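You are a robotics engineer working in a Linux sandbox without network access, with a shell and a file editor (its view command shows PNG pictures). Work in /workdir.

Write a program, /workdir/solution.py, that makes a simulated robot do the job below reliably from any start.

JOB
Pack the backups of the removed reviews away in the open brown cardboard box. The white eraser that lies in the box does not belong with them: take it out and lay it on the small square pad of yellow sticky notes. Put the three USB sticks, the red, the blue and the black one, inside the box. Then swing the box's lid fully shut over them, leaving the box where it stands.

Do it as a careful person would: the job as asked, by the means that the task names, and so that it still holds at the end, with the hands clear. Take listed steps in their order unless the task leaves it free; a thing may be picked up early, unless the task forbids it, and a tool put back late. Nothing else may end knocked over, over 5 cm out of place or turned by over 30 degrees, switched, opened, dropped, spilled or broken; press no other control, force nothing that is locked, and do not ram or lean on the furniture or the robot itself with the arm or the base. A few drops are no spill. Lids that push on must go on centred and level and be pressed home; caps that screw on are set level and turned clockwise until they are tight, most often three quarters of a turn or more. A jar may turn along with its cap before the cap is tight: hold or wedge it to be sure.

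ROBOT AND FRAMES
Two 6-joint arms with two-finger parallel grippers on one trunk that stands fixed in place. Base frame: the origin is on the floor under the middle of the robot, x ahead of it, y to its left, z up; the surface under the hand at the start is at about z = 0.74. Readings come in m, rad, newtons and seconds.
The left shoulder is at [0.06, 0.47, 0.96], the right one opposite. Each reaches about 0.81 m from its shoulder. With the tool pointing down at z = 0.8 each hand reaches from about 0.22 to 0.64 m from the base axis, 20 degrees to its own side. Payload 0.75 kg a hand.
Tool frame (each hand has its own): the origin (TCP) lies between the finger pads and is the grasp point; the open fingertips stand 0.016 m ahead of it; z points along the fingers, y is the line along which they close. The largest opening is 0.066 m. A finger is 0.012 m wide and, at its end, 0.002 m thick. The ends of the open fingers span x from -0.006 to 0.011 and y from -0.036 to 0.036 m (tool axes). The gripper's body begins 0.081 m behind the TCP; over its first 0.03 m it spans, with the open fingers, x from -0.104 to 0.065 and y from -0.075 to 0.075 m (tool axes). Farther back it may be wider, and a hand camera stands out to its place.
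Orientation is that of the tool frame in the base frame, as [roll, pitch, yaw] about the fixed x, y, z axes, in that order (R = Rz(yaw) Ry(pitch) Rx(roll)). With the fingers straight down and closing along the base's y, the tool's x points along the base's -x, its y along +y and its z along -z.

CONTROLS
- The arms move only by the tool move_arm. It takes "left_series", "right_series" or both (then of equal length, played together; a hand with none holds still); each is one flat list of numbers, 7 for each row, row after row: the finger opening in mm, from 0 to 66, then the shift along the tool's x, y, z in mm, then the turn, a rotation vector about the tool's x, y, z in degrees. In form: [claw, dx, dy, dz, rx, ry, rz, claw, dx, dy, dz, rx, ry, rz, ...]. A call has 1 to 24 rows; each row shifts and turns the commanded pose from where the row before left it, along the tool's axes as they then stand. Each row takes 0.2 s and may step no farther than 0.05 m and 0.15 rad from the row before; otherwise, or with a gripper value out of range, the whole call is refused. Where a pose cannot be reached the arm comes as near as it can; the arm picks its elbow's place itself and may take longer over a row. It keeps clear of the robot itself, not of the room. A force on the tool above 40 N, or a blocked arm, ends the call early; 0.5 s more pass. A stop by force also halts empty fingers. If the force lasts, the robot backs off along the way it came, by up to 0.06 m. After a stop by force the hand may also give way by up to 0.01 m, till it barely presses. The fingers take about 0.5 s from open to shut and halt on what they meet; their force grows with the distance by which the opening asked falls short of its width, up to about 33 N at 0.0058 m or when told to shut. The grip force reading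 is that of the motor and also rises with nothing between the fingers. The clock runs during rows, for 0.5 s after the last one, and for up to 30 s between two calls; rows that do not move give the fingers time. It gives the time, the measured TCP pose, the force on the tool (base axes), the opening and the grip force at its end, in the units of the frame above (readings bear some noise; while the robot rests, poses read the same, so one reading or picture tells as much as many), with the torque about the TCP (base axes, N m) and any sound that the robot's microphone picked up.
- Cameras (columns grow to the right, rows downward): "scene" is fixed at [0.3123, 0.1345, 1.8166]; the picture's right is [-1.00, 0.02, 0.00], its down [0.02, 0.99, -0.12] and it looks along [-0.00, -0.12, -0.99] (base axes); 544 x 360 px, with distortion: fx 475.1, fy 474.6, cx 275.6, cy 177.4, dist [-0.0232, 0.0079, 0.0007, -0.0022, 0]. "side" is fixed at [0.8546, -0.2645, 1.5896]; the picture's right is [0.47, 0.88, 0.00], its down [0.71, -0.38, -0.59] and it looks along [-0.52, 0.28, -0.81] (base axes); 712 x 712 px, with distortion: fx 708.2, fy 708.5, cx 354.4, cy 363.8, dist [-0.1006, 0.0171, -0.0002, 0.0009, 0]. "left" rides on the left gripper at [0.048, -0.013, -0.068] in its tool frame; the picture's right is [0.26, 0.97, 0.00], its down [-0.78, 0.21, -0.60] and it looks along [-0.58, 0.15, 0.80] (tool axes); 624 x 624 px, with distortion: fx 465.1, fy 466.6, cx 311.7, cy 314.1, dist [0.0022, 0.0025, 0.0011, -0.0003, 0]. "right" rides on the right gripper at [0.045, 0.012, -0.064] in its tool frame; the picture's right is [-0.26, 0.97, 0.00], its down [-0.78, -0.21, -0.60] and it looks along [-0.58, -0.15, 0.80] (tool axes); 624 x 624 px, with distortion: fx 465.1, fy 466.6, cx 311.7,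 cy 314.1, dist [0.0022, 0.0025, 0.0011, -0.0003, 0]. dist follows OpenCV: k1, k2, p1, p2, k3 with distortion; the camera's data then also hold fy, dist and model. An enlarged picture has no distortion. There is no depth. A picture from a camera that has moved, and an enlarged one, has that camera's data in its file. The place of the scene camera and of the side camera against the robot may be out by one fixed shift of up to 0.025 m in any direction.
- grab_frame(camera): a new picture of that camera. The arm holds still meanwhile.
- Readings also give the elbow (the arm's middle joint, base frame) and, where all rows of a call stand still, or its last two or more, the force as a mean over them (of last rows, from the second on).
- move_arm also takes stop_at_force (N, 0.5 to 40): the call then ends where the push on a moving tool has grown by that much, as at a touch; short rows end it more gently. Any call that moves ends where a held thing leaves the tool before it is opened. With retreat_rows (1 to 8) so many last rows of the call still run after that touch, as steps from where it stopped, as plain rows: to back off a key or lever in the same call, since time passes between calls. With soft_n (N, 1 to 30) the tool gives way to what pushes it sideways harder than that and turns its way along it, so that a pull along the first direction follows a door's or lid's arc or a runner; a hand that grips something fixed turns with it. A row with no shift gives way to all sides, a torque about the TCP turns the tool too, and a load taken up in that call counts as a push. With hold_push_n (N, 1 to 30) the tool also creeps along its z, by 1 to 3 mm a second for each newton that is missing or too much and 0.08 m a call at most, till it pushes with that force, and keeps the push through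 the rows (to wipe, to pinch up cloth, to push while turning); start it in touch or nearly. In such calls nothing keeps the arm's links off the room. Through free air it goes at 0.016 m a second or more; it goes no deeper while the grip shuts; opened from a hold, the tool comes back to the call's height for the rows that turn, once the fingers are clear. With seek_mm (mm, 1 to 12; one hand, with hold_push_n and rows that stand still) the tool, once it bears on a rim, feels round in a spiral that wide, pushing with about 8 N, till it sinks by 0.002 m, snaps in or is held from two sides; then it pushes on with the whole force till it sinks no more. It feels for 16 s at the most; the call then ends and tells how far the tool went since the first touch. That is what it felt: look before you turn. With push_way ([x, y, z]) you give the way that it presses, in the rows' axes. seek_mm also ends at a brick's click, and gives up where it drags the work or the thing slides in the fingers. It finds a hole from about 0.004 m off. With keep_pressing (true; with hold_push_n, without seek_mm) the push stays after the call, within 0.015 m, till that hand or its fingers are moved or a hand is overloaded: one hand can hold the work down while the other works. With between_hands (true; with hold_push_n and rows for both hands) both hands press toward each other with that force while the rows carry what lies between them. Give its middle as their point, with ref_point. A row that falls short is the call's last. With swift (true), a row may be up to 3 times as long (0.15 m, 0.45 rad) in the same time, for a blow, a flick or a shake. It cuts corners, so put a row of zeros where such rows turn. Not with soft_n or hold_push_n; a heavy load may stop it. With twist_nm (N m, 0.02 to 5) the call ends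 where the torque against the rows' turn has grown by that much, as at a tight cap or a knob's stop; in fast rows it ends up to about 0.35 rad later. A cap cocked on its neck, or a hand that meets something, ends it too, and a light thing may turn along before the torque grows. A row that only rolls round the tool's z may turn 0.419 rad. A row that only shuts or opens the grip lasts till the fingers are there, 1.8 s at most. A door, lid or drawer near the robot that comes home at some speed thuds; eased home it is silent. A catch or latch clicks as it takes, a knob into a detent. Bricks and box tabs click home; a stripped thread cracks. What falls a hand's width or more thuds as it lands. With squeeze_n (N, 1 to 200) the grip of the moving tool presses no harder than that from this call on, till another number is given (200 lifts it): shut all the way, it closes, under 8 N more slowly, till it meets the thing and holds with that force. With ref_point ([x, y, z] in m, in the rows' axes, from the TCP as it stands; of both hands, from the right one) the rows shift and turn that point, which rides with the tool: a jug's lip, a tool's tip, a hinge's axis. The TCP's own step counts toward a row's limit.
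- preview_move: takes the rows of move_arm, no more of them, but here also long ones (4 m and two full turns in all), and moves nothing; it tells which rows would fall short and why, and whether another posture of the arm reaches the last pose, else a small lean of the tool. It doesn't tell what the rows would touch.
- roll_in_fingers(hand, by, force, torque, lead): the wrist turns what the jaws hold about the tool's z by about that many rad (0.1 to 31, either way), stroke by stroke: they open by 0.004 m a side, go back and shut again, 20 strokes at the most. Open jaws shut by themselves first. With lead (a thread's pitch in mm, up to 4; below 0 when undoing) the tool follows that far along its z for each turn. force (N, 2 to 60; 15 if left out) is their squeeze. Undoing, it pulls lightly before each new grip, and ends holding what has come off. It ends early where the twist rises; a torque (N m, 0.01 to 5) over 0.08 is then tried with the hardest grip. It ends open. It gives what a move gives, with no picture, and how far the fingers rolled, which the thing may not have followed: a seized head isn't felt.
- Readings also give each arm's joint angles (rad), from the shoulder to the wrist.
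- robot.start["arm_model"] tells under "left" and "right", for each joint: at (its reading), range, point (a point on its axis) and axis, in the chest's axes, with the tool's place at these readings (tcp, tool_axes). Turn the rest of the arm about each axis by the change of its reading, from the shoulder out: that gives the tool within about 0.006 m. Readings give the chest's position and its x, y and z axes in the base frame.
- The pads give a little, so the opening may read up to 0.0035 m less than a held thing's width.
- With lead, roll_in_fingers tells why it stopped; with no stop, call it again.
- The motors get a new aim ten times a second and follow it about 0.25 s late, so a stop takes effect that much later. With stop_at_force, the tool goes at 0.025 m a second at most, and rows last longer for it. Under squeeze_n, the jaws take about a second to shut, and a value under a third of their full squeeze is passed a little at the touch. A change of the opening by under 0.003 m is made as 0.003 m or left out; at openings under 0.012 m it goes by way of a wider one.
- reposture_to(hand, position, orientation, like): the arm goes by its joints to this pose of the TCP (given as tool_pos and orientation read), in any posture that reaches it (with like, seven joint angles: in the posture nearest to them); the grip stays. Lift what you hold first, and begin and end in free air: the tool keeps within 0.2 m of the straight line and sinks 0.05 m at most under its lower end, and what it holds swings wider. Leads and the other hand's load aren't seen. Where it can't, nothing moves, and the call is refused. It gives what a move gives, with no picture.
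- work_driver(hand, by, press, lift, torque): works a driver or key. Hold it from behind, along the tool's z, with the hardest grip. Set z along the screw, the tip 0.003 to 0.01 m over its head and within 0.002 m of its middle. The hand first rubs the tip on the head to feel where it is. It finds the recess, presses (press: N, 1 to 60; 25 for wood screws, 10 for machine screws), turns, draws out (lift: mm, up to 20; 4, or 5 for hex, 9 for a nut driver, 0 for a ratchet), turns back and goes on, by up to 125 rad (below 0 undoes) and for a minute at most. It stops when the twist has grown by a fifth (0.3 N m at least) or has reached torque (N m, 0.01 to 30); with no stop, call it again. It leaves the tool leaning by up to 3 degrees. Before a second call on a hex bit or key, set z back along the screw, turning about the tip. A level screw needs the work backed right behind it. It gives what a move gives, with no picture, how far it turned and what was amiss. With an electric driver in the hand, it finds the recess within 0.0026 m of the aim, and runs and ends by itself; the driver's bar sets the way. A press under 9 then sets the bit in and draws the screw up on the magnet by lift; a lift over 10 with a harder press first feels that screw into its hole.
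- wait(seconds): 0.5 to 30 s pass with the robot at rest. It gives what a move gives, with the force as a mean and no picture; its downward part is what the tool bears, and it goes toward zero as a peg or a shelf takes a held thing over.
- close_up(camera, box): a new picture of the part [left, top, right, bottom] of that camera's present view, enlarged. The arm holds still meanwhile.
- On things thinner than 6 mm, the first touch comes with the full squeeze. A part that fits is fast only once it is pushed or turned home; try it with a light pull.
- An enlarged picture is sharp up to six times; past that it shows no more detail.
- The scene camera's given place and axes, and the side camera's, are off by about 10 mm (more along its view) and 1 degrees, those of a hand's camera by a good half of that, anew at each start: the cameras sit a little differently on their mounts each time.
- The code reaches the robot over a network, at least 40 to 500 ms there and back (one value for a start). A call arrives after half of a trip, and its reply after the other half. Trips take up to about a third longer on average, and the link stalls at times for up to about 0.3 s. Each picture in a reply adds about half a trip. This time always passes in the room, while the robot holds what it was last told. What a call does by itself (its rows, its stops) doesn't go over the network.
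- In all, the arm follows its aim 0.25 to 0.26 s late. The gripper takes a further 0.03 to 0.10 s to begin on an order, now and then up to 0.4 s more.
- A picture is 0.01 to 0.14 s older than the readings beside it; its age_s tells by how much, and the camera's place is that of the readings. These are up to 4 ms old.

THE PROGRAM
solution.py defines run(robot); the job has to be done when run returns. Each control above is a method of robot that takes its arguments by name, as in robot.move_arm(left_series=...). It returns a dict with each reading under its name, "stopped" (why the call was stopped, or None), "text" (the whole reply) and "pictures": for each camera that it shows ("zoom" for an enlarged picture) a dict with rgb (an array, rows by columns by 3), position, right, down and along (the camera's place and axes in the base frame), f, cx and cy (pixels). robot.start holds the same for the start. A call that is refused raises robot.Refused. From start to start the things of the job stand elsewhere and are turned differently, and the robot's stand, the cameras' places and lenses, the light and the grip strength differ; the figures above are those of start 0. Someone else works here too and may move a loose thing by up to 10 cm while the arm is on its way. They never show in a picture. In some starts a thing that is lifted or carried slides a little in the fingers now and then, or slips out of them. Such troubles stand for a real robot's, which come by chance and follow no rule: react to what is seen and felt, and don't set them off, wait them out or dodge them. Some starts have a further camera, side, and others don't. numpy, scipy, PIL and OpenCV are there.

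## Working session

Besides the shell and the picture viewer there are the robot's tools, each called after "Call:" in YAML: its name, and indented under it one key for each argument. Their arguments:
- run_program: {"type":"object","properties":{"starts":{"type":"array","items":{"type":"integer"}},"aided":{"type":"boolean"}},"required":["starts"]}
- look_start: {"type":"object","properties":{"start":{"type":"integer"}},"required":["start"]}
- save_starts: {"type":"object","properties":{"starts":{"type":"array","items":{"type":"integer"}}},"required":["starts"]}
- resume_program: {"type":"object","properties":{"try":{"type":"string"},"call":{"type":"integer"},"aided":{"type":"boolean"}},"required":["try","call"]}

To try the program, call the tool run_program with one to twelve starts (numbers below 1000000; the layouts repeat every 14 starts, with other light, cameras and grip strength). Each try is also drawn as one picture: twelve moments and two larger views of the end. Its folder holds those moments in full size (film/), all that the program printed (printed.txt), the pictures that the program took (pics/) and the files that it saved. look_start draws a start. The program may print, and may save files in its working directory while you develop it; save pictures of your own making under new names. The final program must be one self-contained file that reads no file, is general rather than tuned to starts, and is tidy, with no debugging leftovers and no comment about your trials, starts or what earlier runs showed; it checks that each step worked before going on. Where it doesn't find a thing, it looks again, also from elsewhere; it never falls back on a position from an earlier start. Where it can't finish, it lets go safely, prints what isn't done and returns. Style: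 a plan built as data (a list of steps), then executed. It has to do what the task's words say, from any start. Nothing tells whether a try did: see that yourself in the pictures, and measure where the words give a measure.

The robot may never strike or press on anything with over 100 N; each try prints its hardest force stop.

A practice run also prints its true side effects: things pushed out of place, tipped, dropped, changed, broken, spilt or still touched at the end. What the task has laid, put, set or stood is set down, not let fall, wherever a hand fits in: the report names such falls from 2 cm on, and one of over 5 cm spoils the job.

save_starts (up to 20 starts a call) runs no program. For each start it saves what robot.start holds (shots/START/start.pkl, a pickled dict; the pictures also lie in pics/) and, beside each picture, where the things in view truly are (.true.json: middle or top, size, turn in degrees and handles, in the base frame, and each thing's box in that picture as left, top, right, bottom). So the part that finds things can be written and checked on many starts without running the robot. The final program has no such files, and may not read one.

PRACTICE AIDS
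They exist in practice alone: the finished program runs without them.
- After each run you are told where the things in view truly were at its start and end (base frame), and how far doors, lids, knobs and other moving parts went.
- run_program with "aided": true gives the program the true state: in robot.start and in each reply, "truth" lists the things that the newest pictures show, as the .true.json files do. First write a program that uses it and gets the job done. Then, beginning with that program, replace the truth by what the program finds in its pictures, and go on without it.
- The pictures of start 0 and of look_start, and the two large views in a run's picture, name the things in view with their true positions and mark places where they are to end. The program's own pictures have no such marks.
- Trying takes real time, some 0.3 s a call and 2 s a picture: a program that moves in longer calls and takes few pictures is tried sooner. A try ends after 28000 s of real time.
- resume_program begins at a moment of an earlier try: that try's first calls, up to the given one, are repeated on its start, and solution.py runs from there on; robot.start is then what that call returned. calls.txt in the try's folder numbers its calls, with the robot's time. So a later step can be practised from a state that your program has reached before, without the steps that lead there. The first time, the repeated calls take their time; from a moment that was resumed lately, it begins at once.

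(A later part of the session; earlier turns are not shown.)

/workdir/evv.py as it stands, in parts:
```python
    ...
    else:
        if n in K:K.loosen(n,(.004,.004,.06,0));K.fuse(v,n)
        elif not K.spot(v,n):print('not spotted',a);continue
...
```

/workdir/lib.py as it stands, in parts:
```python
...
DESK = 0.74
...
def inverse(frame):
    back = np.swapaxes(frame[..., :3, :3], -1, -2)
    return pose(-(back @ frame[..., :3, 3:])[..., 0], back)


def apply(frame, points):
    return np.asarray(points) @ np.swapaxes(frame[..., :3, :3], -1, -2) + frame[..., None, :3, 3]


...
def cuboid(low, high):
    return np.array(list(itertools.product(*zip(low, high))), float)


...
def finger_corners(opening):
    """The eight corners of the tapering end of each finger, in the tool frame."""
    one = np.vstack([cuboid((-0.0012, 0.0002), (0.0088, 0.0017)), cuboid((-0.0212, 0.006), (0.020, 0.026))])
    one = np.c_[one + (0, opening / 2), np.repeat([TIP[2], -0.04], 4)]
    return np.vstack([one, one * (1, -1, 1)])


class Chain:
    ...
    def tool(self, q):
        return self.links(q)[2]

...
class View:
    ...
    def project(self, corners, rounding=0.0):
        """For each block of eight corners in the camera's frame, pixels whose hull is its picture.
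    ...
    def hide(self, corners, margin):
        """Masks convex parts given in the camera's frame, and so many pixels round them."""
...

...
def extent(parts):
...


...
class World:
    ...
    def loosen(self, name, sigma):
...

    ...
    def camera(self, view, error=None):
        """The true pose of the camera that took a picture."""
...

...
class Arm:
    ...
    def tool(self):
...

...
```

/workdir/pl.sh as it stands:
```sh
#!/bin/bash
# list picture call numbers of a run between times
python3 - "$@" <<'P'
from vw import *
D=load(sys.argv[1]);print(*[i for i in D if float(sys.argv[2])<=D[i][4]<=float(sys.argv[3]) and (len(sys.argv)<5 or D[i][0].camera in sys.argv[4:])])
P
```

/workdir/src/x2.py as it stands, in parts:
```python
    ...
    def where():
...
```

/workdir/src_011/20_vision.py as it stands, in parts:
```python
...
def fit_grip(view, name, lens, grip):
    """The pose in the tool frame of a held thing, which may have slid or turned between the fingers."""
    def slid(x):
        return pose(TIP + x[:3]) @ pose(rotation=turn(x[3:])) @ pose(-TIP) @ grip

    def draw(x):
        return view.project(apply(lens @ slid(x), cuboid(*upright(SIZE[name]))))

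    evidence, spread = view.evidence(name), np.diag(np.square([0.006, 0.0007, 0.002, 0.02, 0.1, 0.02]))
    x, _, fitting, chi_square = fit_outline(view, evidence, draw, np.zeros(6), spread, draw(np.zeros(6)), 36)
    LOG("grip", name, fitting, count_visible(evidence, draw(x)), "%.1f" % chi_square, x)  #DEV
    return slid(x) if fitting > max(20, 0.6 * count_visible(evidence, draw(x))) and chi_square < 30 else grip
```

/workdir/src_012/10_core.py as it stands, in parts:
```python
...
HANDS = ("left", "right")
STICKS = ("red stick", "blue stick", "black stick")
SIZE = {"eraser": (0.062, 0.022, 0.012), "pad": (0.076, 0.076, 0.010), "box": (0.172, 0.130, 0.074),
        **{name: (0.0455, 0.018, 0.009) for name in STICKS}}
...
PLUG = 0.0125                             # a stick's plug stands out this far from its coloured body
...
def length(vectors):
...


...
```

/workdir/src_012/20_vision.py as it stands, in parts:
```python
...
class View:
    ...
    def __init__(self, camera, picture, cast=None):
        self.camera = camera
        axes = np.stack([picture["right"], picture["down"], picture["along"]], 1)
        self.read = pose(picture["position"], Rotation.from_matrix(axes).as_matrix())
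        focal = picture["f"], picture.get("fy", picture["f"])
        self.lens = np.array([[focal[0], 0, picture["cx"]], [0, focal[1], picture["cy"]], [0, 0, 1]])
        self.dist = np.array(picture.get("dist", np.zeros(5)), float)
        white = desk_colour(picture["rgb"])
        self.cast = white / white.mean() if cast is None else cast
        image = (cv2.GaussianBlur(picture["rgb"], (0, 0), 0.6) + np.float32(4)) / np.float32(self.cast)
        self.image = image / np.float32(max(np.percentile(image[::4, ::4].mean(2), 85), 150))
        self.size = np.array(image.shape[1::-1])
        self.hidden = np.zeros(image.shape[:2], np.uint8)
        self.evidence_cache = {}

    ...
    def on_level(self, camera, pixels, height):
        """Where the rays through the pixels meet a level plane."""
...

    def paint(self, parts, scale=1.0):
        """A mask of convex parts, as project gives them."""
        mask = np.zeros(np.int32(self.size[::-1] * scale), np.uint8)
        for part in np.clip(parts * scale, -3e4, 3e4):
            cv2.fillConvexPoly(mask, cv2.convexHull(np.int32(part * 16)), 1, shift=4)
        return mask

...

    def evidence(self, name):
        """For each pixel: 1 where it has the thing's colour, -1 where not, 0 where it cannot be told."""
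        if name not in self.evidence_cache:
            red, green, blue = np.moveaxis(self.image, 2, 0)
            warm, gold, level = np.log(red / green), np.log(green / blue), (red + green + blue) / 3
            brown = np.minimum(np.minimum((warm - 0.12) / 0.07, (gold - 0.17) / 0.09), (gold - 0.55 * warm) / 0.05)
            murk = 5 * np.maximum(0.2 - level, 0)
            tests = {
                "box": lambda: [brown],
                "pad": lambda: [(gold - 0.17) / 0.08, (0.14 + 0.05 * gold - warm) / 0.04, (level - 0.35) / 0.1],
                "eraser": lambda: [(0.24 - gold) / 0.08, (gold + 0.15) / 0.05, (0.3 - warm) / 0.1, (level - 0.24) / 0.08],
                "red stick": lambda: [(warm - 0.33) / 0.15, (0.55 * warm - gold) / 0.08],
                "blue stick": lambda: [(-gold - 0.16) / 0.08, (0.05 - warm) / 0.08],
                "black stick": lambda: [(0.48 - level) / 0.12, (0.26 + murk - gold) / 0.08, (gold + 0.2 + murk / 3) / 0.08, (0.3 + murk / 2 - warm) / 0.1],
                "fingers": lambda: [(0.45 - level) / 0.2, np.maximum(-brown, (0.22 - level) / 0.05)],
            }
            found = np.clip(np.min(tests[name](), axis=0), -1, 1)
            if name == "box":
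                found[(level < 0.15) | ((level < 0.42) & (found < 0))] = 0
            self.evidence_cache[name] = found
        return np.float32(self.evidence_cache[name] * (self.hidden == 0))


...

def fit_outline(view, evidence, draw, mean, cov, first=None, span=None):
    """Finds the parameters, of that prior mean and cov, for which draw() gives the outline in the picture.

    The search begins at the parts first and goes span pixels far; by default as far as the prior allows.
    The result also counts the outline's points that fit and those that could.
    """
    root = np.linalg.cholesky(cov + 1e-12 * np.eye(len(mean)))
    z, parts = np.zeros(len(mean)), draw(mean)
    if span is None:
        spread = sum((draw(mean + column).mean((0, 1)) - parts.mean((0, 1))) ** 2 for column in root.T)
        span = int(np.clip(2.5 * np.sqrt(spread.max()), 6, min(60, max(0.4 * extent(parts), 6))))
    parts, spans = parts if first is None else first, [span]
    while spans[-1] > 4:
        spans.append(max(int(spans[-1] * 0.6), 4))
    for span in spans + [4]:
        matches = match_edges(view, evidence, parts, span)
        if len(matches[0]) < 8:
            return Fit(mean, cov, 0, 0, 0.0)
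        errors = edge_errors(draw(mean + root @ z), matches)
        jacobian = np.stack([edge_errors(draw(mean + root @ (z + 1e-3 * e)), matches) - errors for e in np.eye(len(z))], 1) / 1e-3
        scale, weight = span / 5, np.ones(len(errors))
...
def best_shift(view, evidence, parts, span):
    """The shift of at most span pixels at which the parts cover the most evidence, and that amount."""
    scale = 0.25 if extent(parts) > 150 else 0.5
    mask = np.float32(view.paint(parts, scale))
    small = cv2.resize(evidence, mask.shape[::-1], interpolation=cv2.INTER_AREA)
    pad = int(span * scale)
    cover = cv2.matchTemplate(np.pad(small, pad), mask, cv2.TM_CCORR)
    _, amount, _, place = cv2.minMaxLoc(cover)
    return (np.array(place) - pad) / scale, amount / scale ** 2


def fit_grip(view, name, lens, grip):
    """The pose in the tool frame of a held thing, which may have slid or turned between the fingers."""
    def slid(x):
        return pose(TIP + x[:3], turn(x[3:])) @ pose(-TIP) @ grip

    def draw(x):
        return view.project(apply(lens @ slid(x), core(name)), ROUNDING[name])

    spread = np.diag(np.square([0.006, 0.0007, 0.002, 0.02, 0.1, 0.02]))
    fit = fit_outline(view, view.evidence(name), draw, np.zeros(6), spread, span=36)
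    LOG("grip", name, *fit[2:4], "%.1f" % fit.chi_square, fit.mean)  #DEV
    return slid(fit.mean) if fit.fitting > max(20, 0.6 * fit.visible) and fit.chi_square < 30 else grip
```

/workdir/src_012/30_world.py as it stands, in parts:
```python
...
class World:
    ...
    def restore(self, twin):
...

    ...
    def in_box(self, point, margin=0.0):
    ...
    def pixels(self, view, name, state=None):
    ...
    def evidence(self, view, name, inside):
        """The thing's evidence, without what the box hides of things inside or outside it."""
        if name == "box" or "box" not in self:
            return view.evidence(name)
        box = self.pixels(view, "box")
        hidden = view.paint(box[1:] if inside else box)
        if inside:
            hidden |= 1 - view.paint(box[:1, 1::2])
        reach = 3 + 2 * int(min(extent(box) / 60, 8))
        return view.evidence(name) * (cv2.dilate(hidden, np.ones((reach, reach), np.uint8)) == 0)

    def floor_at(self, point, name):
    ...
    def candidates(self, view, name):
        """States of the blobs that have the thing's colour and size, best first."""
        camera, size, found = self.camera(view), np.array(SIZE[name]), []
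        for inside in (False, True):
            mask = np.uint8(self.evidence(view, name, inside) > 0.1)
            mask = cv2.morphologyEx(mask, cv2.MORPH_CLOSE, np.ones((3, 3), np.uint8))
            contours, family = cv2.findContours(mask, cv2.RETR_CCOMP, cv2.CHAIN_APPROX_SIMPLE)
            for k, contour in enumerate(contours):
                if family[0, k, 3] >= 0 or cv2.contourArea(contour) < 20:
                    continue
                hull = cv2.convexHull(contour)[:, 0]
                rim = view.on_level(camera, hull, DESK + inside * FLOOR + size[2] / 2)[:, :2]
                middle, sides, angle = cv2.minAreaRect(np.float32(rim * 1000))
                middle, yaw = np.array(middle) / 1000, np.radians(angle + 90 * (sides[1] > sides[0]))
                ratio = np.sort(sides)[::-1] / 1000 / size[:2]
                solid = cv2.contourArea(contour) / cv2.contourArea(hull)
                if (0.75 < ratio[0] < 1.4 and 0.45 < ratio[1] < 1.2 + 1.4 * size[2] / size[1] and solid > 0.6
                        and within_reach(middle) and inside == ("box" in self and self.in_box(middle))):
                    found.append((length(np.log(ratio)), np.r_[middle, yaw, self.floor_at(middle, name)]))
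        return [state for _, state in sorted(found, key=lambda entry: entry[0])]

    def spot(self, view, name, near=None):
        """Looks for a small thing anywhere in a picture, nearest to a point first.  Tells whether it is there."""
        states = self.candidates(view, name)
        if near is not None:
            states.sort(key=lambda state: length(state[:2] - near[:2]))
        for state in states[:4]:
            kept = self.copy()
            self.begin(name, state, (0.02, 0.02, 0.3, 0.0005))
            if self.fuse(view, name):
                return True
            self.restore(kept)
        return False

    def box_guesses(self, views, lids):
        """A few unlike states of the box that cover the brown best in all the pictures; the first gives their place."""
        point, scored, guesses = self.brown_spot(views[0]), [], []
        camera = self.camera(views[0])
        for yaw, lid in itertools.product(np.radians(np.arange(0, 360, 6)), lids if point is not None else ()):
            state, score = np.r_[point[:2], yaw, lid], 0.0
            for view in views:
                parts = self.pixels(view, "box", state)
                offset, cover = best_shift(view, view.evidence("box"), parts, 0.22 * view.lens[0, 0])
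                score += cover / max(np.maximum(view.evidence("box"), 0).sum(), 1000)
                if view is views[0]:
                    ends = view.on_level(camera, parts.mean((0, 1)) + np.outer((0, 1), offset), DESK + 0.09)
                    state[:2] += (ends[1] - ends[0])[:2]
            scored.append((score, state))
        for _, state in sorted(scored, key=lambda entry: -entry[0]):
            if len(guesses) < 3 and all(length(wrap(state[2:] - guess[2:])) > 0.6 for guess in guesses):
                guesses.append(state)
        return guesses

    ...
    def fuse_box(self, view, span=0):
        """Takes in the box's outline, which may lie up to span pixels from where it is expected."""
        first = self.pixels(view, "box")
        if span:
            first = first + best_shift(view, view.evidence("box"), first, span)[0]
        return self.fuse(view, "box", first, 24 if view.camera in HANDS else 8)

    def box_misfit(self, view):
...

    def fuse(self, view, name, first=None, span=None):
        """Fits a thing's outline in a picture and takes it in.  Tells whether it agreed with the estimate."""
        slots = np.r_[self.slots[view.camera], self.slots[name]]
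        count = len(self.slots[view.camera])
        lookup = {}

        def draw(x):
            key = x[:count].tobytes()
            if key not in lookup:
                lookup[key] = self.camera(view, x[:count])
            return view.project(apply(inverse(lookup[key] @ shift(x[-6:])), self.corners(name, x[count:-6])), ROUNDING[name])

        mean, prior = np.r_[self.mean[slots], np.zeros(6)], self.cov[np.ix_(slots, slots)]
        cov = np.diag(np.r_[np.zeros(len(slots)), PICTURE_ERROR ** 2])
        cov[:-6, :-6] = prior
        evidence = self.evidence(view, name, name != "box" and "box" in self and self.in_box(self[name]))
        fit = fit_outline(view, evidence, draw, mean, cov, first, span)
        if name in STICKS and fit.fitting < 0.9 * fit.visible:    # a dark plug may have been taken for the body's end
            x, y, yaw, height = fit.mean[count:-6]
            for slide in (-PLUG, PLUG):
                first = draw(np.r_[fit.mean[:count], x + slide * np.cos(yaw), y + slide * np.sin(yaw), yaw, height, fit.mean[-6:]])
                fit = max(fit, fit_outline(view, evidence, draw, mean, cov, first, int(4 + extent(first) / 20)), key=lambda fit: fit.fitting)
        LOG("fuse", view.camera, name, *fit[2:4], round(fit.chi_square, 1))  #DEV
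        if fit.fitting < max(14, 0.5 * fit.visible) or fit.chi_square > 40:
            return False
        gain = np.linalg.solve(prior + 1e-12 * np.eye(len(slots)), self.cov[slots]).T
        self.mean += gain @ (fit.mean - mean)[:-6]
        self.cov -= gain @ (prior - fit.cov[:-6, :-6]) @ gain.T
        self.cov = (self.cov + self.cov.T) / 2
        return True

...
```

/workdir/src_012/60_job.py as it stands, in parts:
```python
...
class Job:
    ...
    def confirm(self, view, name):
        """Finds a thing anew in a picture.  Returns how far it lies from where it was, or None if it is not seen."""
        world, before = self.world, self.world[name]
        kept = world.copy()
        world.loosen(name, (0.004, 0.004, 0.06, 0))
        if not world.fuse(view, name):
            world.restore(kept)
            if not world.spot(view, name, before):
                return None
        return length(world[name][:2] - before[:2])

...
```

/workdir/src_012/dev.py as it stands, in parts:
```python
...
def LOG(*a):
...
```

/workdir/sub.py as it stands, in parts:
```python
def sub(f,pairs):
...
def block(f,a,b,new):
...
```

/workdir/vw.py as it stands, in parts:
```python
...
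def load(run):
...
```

```bash
cd /workdir && tail -22 runs/013_start4/log.txt | cut -c1-200; tail -8 runs/013_start4/calls.txt | cut -c1-200; ./pl.sh runs/013_start4 130 200;  ./pl.sh runs/013_start1 140 200; ./pl.sh runs/013_start9 190 300; ls runs/013_start4/film
```

```text
[112] check box left True misfit 0.071
[112] fuse left eraser 57 58 5.5
[112] path 2 short 0.0000 trials 0
[114] fuse left box 53 53 0.2
[114] check box left True misfit 0.057
[114] fuse left eraser 46 58 0.2
[114] strayed 0.0014830591672535484
[116] settle 0 [-0.9 -0.   0.5] [ 1.  9. -1. -1.  2.  1.]
[122] settle 2 [0.5 0.5 0.3] [ 0.  7.  4. -1. -4.  0.]
[122] fuse left eraser 51 58 0.6
[122] strayed 0.0006214811302739427
[129] settle 4 [ 0.1  0.5 -0.1] [ 1.  7. -0. -2.  5.  5.]
[131] touch [ 2.5 -0.6  2.8] [-10.9  10.7   5.5]
[132] touch [-0.1 -1.6  1. ] [ 7.1 -7.1  0.8]
[132] down [-0.1 -1.6  1. ] [ 7.1 -7.1  0.8]
[134] gripped 0.0212
[136] grip eraser 23 18 3.1 [-0.0038  0.0009  0.0013  0.0105 -0.0317 -0.0089]
[136] down [-0.085   0.1341 -2.1729  0.0129  0.0444 -0.0036  0.0029  0.    ] [0.0362 0.0348 0.0473 0.0545]
[136] path 4 short 0.0000 trials 91
[144] STOPPED stopped in row 8 (left hand): the held thing left the tool; the commanded pose is now the measured one
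[144] PROBLEM stopped in row 8 (left hand): the held thing left the tool; the commanded pose is now the measured one
[148] path 2 short 0.0000 trials 0
88 136.5 s grab_frame
89 140.9 s move_arm
90 143.8 s move_arm
91 144.8 s move_arm
92 145.9 s move_arm
93 146.9 s move_arm
94 148.0 s move_arm
95 152.2 s move_arm
109
111 115 126 128 131 133 136 138 141 142
131 136 146 151 153 156 159 162 165 166
00_0s.png
01_6s.png
02_30s.png
03_41s.png
04_54s.png
05_67s.png
06_83s.png
07_95s.png
08_107s.png
09_120s.png
10_141s.png
11_152s.png
```

View /workdir/runs/013_start4/film.png

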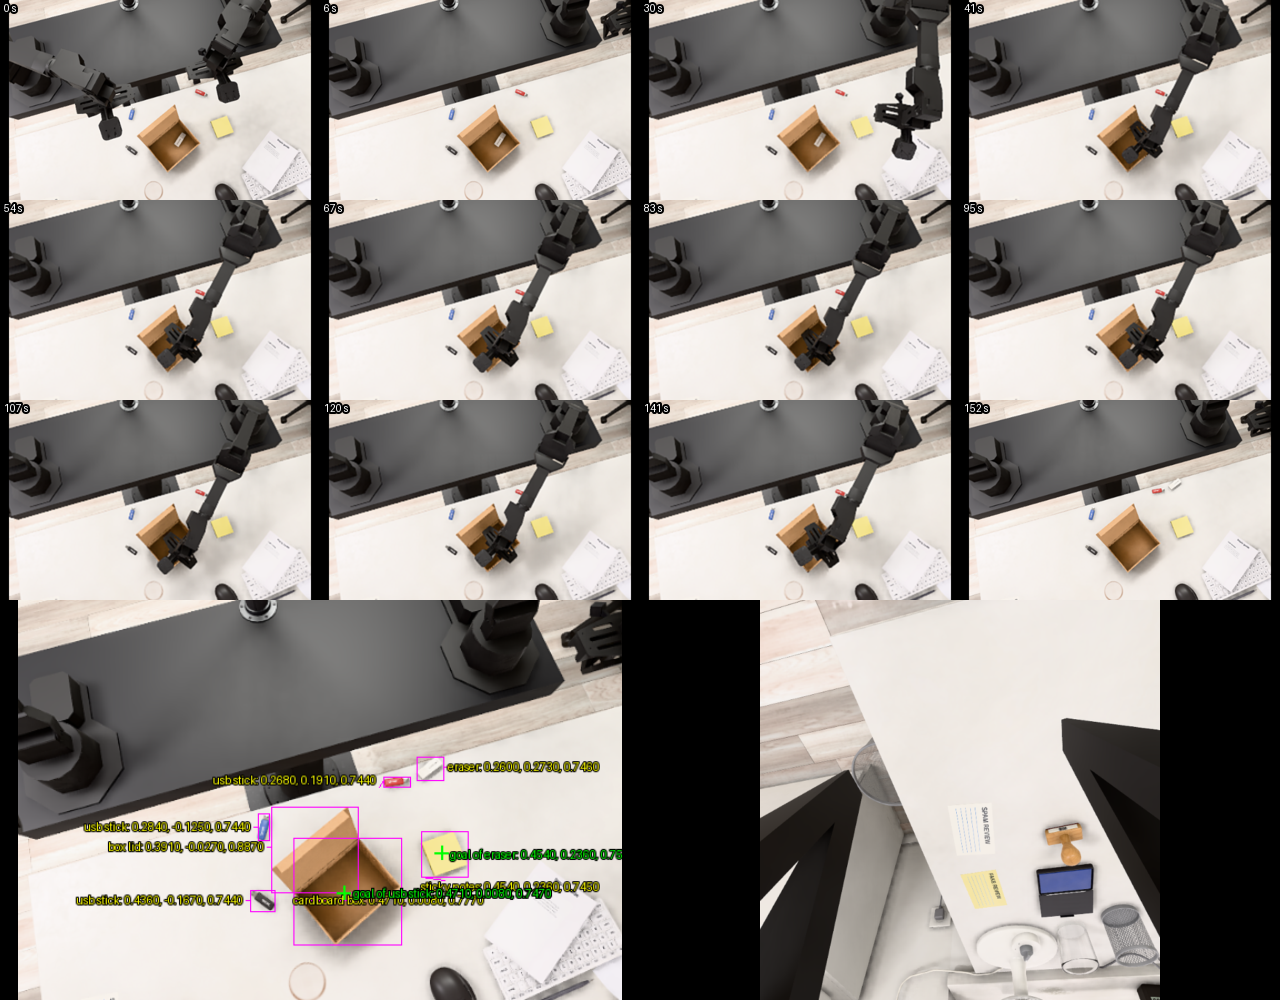

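```bash
cd /workdir && cat > a.py <<'P'
from vw import *
ims=[]
for run,idx in (('013_start1',(115,126,128,131,133,136,138,141)),('013_start9',(136,146,151,153,156,159,162,165))):
    D=load('runs/'+run)
    for i in idx:
        if i not in D: continue
        v,W,a,l,t=D[i]
        at={'013_start1':(0.358,0.146),'013_start9':(0.345,0.232)}[run]
        u=v.project(apply(inverse(W.camera(v)),np.r_[at,DESK]+cuboid((-.05,-.05,0),(.05,.05,.01))))
        c=u.mean((0,1));r=extent(u)*.5;S=280;k=S/2/r;A=np.float32([[k,0,S/2-k*c[0]],[0,k,S/2-k*c[1]]])
        p=cv2.warpAffine(v.rgb[:,:,::-1],A,(S,S),flags=cv2.INTER_CUBIC);cv2.putText(p,'%d %s'%(i,v.camera),(3,15),0,.5,(0,0,255));ims.append(p)
cols=4
while len(ims)%cols:ims.append(ims[0]*0)
cv2.imwrite('v/a.png',np.vstack([np.hstack(ims[i:i+cols]) for i in range(0,len(ims),cols)]))
import lib
M=pickle.load(open('runs/013_start4/moves.pkl','rb'));W=load('runs/013_start4')[109][1]
for m in M[-9:]:print(m[0],round(m[7],1),W.chain[m[0]].tool(m[2])[:3,3],m[8])
P
python3 a.py; tail -40 runs/013_start9/log.txt | grep -v "settle\|path" | cut -c1-200
```

```text
left 133.7 [0.4925 0.0091 0.7601] 0.0212
left 136.4 [0.4868 0.0173 0.8549] 0.0212
left 140.9 [ 0.4954 -0.0037  0.8882] 0.0212
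left 143.8 [0.3946 0.2069 0.8978] 0.0
left 144.8 [0.3947 0.2069 0.8979] 0.0
right 145.9 [ 0.2659 -0.471   1.0795] 0.066
left 146.9 [0.3949 0.2069 0.8979] 0.0
right 148.0 [ 0.2659 -0.471   1.0795] 0.066
left 152.2 [0.2626 0.467  1.0769] 0.0
[153] touch [ 1.2 -0.9  7.1] [-4.7  5.7 11.2]
[153] down [ 1.2 -0.9  7.1] [-4.7  5.7 11.2]
[161] fuse left box 63 69 5.3
[161] check box left True misfit 0.064
[161] fuse left eraser 0 0 0.0
[161] fuse left eraser 34 39 0.9
[165] fuse left box 56 61 1.2
[165] check box left True misfit 0.064
[165] fuse left eraser 37 58 1.0
[165] strayed 0.003880153935081107
[179] fuse left eraser 51 53 0.5
[179] strayed 0.0008551549666525633
[185] touch [ 1.4 -3.2  3.3] [-1.3  1.8  4.8]
[186] touch [ 0.6 -0.   0.5] [-7.6  8.9  3.9]
[186] down [ 0.6 -0.   0.5] [-7.6  8.9  3.9]
[188] gripped 0.0209
[190] grip eraser 48 48 7.2 [-0.0015 -0.0006 -0.0038 -0.0007  0.0729  0.0303]
[190] down [-0.085   0.2263  1.1014  0.0586 -0.0388  0.0003  0.0101  0.    ] [0.0541 0.0272 0.0665 0.0333]
[202] grip eraser 0 0 0.0 [0. 0. 0. 0. 0. 0.]
[202] fuse left box 0 0 0.0
[202] check box left False misfit 0.000
[210] touch [ 1.5 -0.6  0.7] [-7.   8.8  6.4]
[210] down [ 1.5 -0.6  0.7] [-7.   8.8  6.4]
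[216] fuse left box 0 0 0.0
[216] check box left False misfit 0.000
[216] fuse left eraser 0 0 0.0
[216] laid None
```

View /workdir/v/a.png

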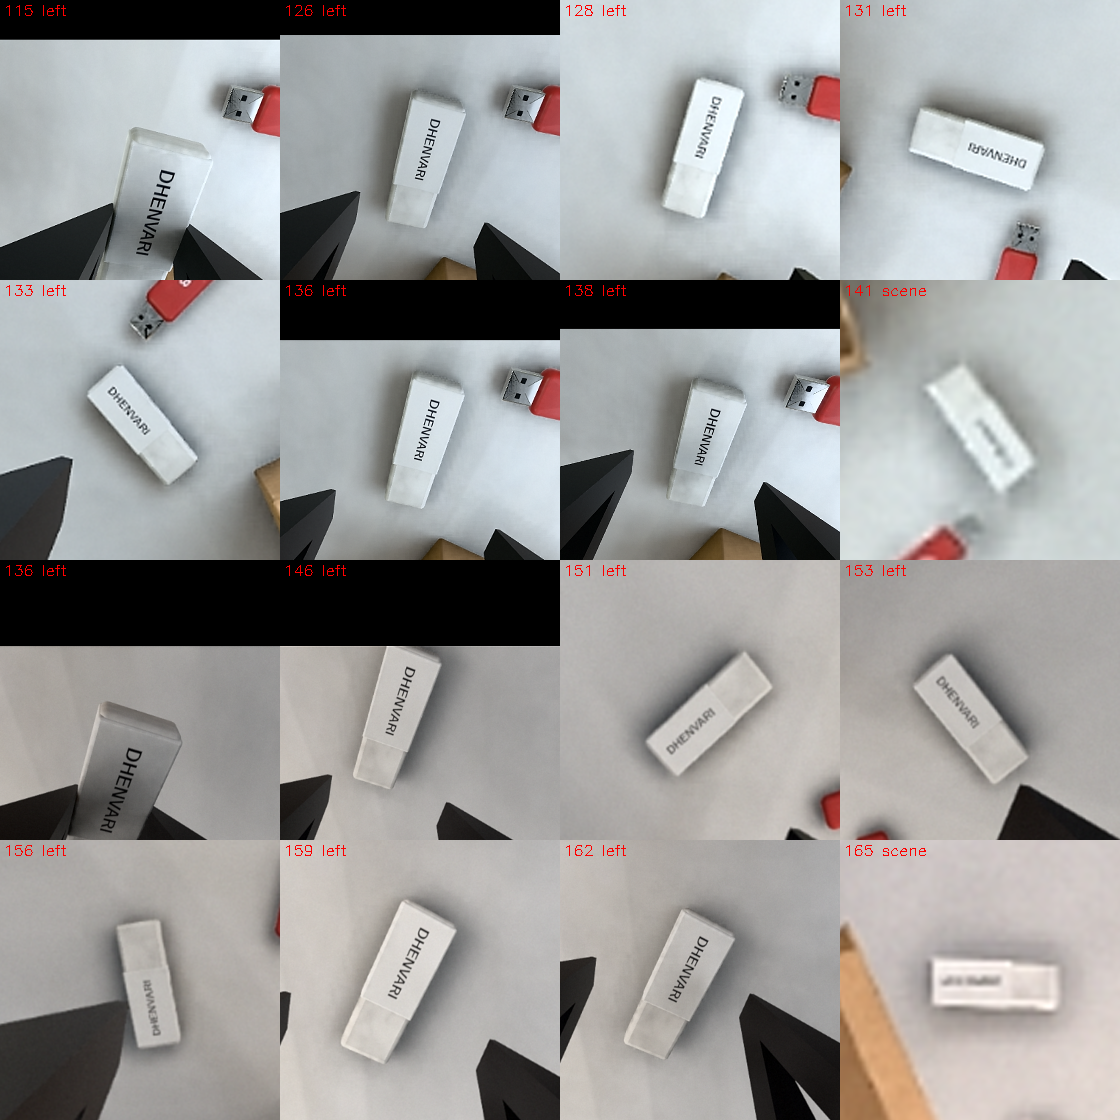

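```bash
cd /workdir && cat > a.py <<'P'
from vw import *
M=pickle.load(open('runs/012_start6/moves.pkl','rb'));W=list(load('runs/012_start6').values())[-1][1]
p=None
for m in M:
    if 168<m[7]<226 and m[0]=='right':
        c=W.chain[m[0]];print(round(m[7],1),'tool',np.round(c.tool(m[2])[:3,3],3),'q',np.round(m[2],2),'aim-q',np.round((m[1]-m[2])*1000).astype(int),'F',m[6],'%.0f'%length(m[6]))
P
python3 a.py
```

```text
169.2 tool [ 0.479 -0.244  0.763] q [ 0.54  0.78  1.63 -0.28  0.43  0.65] aim-q [ -4  13  -7 -16  -5  10] F [-10.7  -5.6   6.8] 14
170.4 tool [ 0.479 -0.244  0.763] q [ 0.54  0.78  1.63 -0.28  0.43  0.64] aim-q [  1  -5   0 -25  -3  16] F [-8.28 -5.4   0.3 ] 10
172.6 tool [ 0.476 -0.246  0.831] q [ 0.55  0.63  1.62 -0.22  0.6   0.57] aim-q [  2 -27  -8 -14   2   7] F [ -1.7  -1.5 -10.7] 11
175.8 tool [ 0.525 -0.224  0.89 ] q [ 0.53  0.61  1.46 -0.18  0.63  0.54] aim-q [ -1 -30 -12 -11   2   4] F [ -2.1  -0.2 -10.4] 11
178.1 tool [ 0.5   -0.012  0.886] q [ 0.82  1.18  0.39 -0.04  1.31  0.49] aim-q [ 2 -3 14  3 -9 -7] F [-26.  -27.7  -3.7] 38
179.4 tool [0.473 0.001 0.876] q [0.84 1.17 0.44 0.05 1.31 0.5 ] aim-q [ 14 -49  68  72 -26   1] F [-24.5 -27.2  -3.1] 37
180.9 tool [0.465 0.004 0.866] q [0.84 1.17 0.46 0.08 1.3  0.5 ] aim-q [ 10 -51  41  47 -13   1] F [-20.2 -22.3  -4.2] 30
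182.9 tool [0.465 0.004 0.867] q [0.84 1.17 0.46 0.08 1.3  0.5 ] aim-q [ 1  1  1 -2  0  1] F [-18.66 -20.4   -3.93] 28
185.2 tool [0.458 0.006 0.866] q [0.84 1.16 0.49 0.1  1.29 0.5 ] aim-q [  6 -37  12  25  -2   1] F [-16.4 -17.2  -2.6] 24
186.8 tool [0.455 0.008 0.867] q [0.84 1.16 0.49 0.12 1.29 0.5 ] aim-q [  5 -37  15   8   2   2] F [ 9.2 12.   1.4] 15
188.8 tool [0.455 0.008 0.866] q [0.84 1.15 0.49 0.12 1.29 0.5 ] aim-q [ 0  1 -4  0  2  0] F [9.12 9.72 2.16] 14
190.9 tool [0.452 0.008 0.867] q [0.85 1.15 0.51 0.11 1.29 0.5 ] aim-q [  1 -27  -3   9   5  -2] F [4.7 5.8 1.7] 8
192.6 tool [0.453 0.009 0.867] q [0.85 1.15 0.49 0.12 1.29 0.5 ] aim-q [ 1 12 -1  4  0  2] F [-3.9 -3.7  4.4] 7
194.5 tool [0.45  0.002 0.864] q [0.85 1.15 0.51 0.1  1.31 0.43] aim-q [  5 -41  17   3   1  -3] F [24.8 28.2 -2.1] 38
195.5 tool [0.445 0.002 0.864] q [0.85 1.13 0.53 0.12 1.31 0.41] aim-q [  4 -36   5   2   2   5] F [26.3 30.2 -1.1] 40
197.3 tool [0.447 0.004 0.841] q [0.85 1.17 0.55 0.12 1.25 0.41] aim-q [ 3 17  2  6 -1 -1] F [4.6 5.6 6.8] 10
198.8 tool [0.45  0.006 0.813] q [0.85 1.22 0.55 0.12 1.21 0.4 ] aim-q [  2  16 -15   9   3  -3] F [-14.7 -17.1   2.2] 23
200.2 tool [0.453 0.01  0.787] q [0.85 1.28 0.5  0.12 1.18 0.4 ] aim-q [ 2  7  3  8 -7 -1] F [-23.  -26.3   2.7] 35
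201.2 tool [0.452 0.011 0.785] q [0.85 1.29 0.5  0.13 1.19 0.4 ] aim-q [ 1  0 15  8 -9  0] F [-6.2 -7.5  1.9] 10
202.4 tool [0.451 0.011 0.786] q [0.85 1.28 0.52 0.13 1.18 0.4 ] aim-q [  1 -37   5   6  -1   4] F [25.5 29.4 -6.4] 39
205.1 tool [0.455 0.015 0.775] q [0.85 1.31 0.49 0.14 1.16 0.39] aim-q [ 2 15  3 -1 -3  8] F [-24.  -26.1   6.1] 36
206.1 tool [0.456 0.013 0.775] q [0.85 1.32 0.48 0.12 1.17 0.4 ] aim-q [ 5 19  7  2  1  6] F [-5.6 -7.2  7.6] 12
207.3 tool [0.455 0.012 0.772] q [0.85 1.32 0.48 0.13 1.17 0.4 ] aim-q [  1 -22   7   4  -4   2] F [ 6.26  7.77 -2.54] 10
208.5 tool [0.453 0.011 0.78 ] q [0.85 1.29 0.5  0.13 1.17 0.4 ] aim-q [   3 -199   27    1  137   21] F [-21.8 -25.1   4.1] 33
212.7 tool [0.444 0.004 0.863] q [0.85 1.13 0.54 0.13 1.29 0.42] aim-q [  2 -37 -12   0  16   4] F [20.2 21.  -2.6] 29
213.5 tool [0.444 0.005 0.861] q [0.85 1.13 0.55 0.13 1.28 0.42] aim-q [  2 -20   5   0   2   5] F [-0.7 -1.5 -1.7] 2
220.4 tool [ 0.548 -0.054  0.882] q [0.68 1.2  0.37 0.07 1.28 0.2 ] aim-q [ -1   5 -12 -10   8  -5] F [-30.1 -24.1  -4. ] 39
221.5 tool [ 0.545 -0.07   0.874] q [0.67 1.16 0.46 0.07 1.28 0.17] aim-q [-272 -405  686  -38  131 -398] F [-27.1 -19.9  -1.3] 34
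222.8 tool [ 0.544 -0.083  0.872] q [0.65 1.14 0.5  0.08 1.29 0.15] aim-q [-255 -385  645  -43  123 -377] F [-29.1 -21.9  -2.9] 37
224.9 tool [ 0.544 -0.082  0.872] q [0.65 1.15 0.49 0.08 1.29 0.15] aim-q [-2 -3  7 -1 -3 -1] F [-13.86 -11.41  -0.28] 18
```

```bash
cd /workdir && cat > e.py <<'P'
from sub import *
sub('src/20_vision.py',[
('''        self.hidden = np.zeros(image.shape[:2], np.uint8)
''','''        self.scale = focal[0] * max(-self.read[2, 2], 0.5) / (self.read[2, 3] - DESK)    # pixels for a metre of desk
        self.hidden = np.zeros(image.shape[:2], np.uint8)
'''),
('''    def evidence(self, name):
''','''    def morph(self, image, operation, width):
        """Closes or opens an image by a square of that width on the desk."""
        return cv2.morphologyEx(image, operation, np.ones((3 + 2 * int(self.scale * width / 2),) * 2, np.uint8))

    def relief(self):
        """1 where something narrow stands out bright from the shade round it, -1 on the open desk."""
        bright = self.morph(np.log(self.image[..., 2]), cv2.MORPH_CLOSE, 0.002)
        return np.clip((bright - self.morph(bright, cv2.MORPH_OPEN, 0.03) - 0.05) / 0.025, -1, 1)

    def evidence(self, name):
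'''),
('''            if name == "box":
                found[(level < 0.15) | ((level < 0.42) & (found < 0))] = 0
''','''            if name == "box":
                found[(level < 0.15) | ((level < 0.42) & (found < 0))] = 0
            elif name != "fingers":
                found = self.morph(found, cv2.MORPH_CLOSE, 0.002)    # covers the lettering
'''),
('''    scale = 0.25 if extent(parts) > 150 else 0.5
''','''    scale = 0.25 if extent(parts) > 150 else 0.5 if extent(parts) > 50 else 1.0
'''),
])
sub('src/30_world.py',[
('''        reach = 3 + 2 * int(min(extent(box) / 60, 8))
        return view.evidence(name) * (cv2.dilate(hidden, np.ones((reach, reach), np.uint8)) == 0)
''','''        reach, evidence = 3 + 2 * int(min(extent(box) / 60, 8)), view.evidence(name)
        if name == "eraser" and not inside:    # it is as white as the desk
            evidence = np.where(view.hidden, 0, np.minimum(evidence, view.relief()))
        return evidence * (cv2.dilate(hidden, np.ones((reach, reach), np.uint8)) == 0)
'''),
('''            mask = np.uint8(self.evidence(view, name, inside) > 0.1)
            mask = cv2.morphologyEx(mask, cv2.MORPH_CLOSE, np.ones((3, 3), np.uint8))
''','''            mask = np.uint8(self.evidence(view, name, inside) > 0.1)
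'''),
('''            if self.fuse(view, name):
                return True
            self.restore(kept)
        return False
''','''            if self.fuse_thing(view, name):
                return True
            self.restore(kept)
        return False

    def best_cover(self, view, name):
        """The state near its estimate at which a small thing covers its colour best, and the share that it covers."""
        evidence, options = self.evidence(view, name, self.in_box(self[name])), []
        for twist in np.linspace(-0.3, 0.3, 7):
            state = self[name] + (0, 0, twist, 0)
            parts = self.pixels(view, name, state)
            offset, amount = best_shift(view, evidence, parts, 0.35 * extent(parts) + 3)
            state[:2] += view.on_desk(self.camera(view), parts, offset, state[3] + SIZE[name][2] / 2)
            options.append((state, amount / cv2.contourArea(cv2.convexHull(np.float32(parts[0]))) - 0.05 * abs(twist)))
        return max(options, key=lambda option: option[1])

    def fuse_thing(self, view, name):
        """Takes in a small thing's outline, sought from where its colour is.  A stick's dark plug may pass for its body."""
        state, _ = self.best_cover(view, name)
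        ahead = np.array([np.cos(state[2]), np.sin(state[2]), 0, 0])
        starts = [self.pixels(view, name, state + slide * ahead) for slide in ((0, -PLUG / 2, PLUG / 2) if name in STICKS else (0,))]
        return self.fuse(view, name, starts, int(4 + extent(starts[0]) / 16))
'''),
('''                    ends = view.on_level(camera, parts.mean((0, 1)) + np.outer((0, 1), offset), DESK + 0.09)
                    state[:2] += (ends[1] - ends[0])[:2]
''','''                    state[:2] += view.on_desk(camera, parts, offset, 0.09)
'''),
('''        return self.fuse(view, "box", first, 24 if view.camera in HANDS else 8)
''','''        return self.fuse(view, "box", [first], 24 if view.camera in HANDS else 8)
'''),
('''    def fuse(self, view, name, first=None, span=None):
        """Fits a thing's outline in a picture and takes it in.  Tells whether it agreed with the estimate."""
''','''    def fuse(self, view, name, starts, span):
        """Fits a thing's outline in a picture from each of the starts and takes the best in.  Tells whether it agreed."""
'''),
])
block('src/30_world.py','        evidence = self.evidence(view, name, name != "box" and','        LOG("fuse"','''        evidence = self.evidence(view, name, self.in_box(self[name]))
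        fit = max((fit_outline(view, evidence, draw, mean, cov, first, span) for first in starts), key=lambda fit: fit.fitting)
''')
sub('src/20_vision.py',[('''    def paint(self, parts, scale=1.0):
''','''    def on_desk(self, camera, parts, offset, height):
        """The move, so high over the desk, that shifts the parts by offset pixels."""
        return np.diff(self.on_level(camera, parts.mean((0, 1)) + np.outer((0, 1), offset), DESK + height), axis=0)[0, :2]

    def paint(self, parts, scale=1.0):
'''),
('''    if span is None:
        spread = sum((draw(mean + column).mean((0, 1)) - parts.mean((0, 1))) ** 2 for column in root.T)
        span = int(np.clip(2.5 * np.sqrt(spread.max()), 6, min(60, max(0.4 * extent(parts), 6))))
    parts, spans = parts if first is None else first, [span]
''',''),
('''    z, parts = np.zeros(len(mean)), draw(mean)
''','''    z, spans = np.zeros(len(mean)), [span]
'''),
('def fit_outline(view, evidence, draw, mean, cov, first=None, span=None):','def fit_outline(view, evidence, draw, mean, cov, parts, span):'),
('The search begins at the parts first and goes span pixels far; by default as far as the prior allows.\n    The result','The search begins at the parts and goes span pixels far.\n    The result'),
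('np.zeros(6), spread, span=36)','np.zeros(6), spread, draw(np.zeros(6)), 36)'),
])
sub('src/60_job.py',[('if not world.fuse(view, name):','if not world.fuse_thing(view, name):')])
P
python3 e.py && python3 build.py lib /dev/null && sed -i 's/K.fuse(v,n)/K.fuse_thing(v,n)/' evv.py t7.py && S=200 python3 evv.py v/a.png 7 012_start9:160:k 012_start9:189:k 012_start1:44:e 012_start1:55:e 013_start1:136:e 013_start1:138:e 013_start1:128:e 013_start1:131:e 013_start1:133:e 013_start1:141:e 013_start1:142:e 013_start9:151:e 013_start9:153:e 013_start9:156:e 013_start9:159:e 013_start9:162:e 013_start9:165:e 013_start9:166:e
```

```text
not spotted 013_start1:128:e
not spotted 013_start1:133:e
not spotted 013_start9:153:e
```

View /workdir/v/a.png

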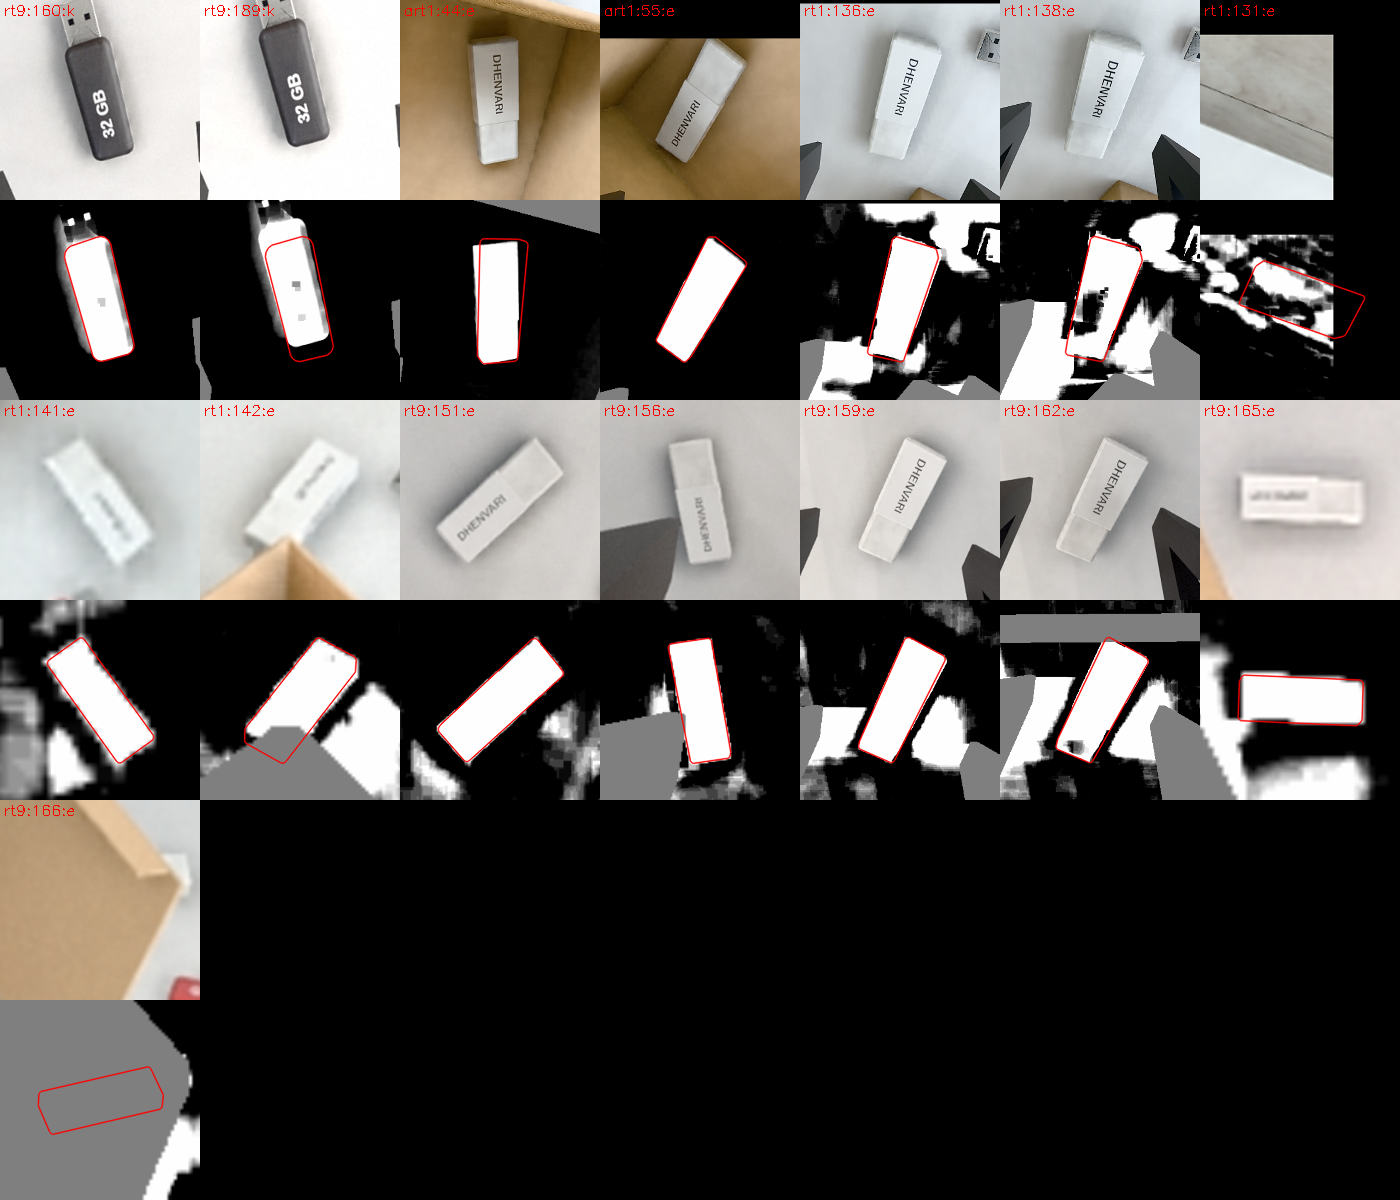

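```bash
cd /workdir && cat > a.py <<'P'
from vw import *
import lib
run,i,n=sys.argv[1],int(sys.argv[2]),sys.argv[3]
v,W,arms,ld,t=load('runs/'+run)[i];M=inverse(W.mount[v.camera]);v.hide(apply(M,finger_corners(arms[v.camera][1])),7)
lib.LOG=print
W.loosen(n,(.004,.004,.06,0));st,sh=W.best_cover(v,n);print(W[n],st,sh)
ims=[];om=lib.match_edges
def me(view,ev,parts,span):
    r=om(view,ev,parts,span);c=W.pixels(v,n,st).mean((0,1));S=330;k=S/230;A=np.float32([[k,0,S/2-k*c[0]],[0,k,S/2-k*c[1]]])
    p=cv2.warpAffine(np.uint8(255*(v.rgb[:,:,::-1]/255)**.7),A,(S,S));draw(p,(parts-c)*k+S/2,(0,0,255))
    for q in (r[0]-c)*k+S/2:cv2.circle(p,tuple(np.int32(q)),2,(0,255,0),-1)
    ims.append(p);return r
lib.match_edges=me
W.fuse_thing(v,n)
cols=4
while len(ims)%cols:ims.append(ims[0]*0)
cv2.imwrite('v/a.png',np.vstack([np.hstack(ims[i:i+cols]) for i in range(0,len(ims),cols)][:2]))
P
python3 a.py 012_start9 189 "black stick"
```

```text
[ 0.4734 -0.1939  1.7899  0.    ] [ 0.4698 -0.1865  1.7899  0.    ] 0.8985593447423561
fuse right black stick 17 51 2.0
```

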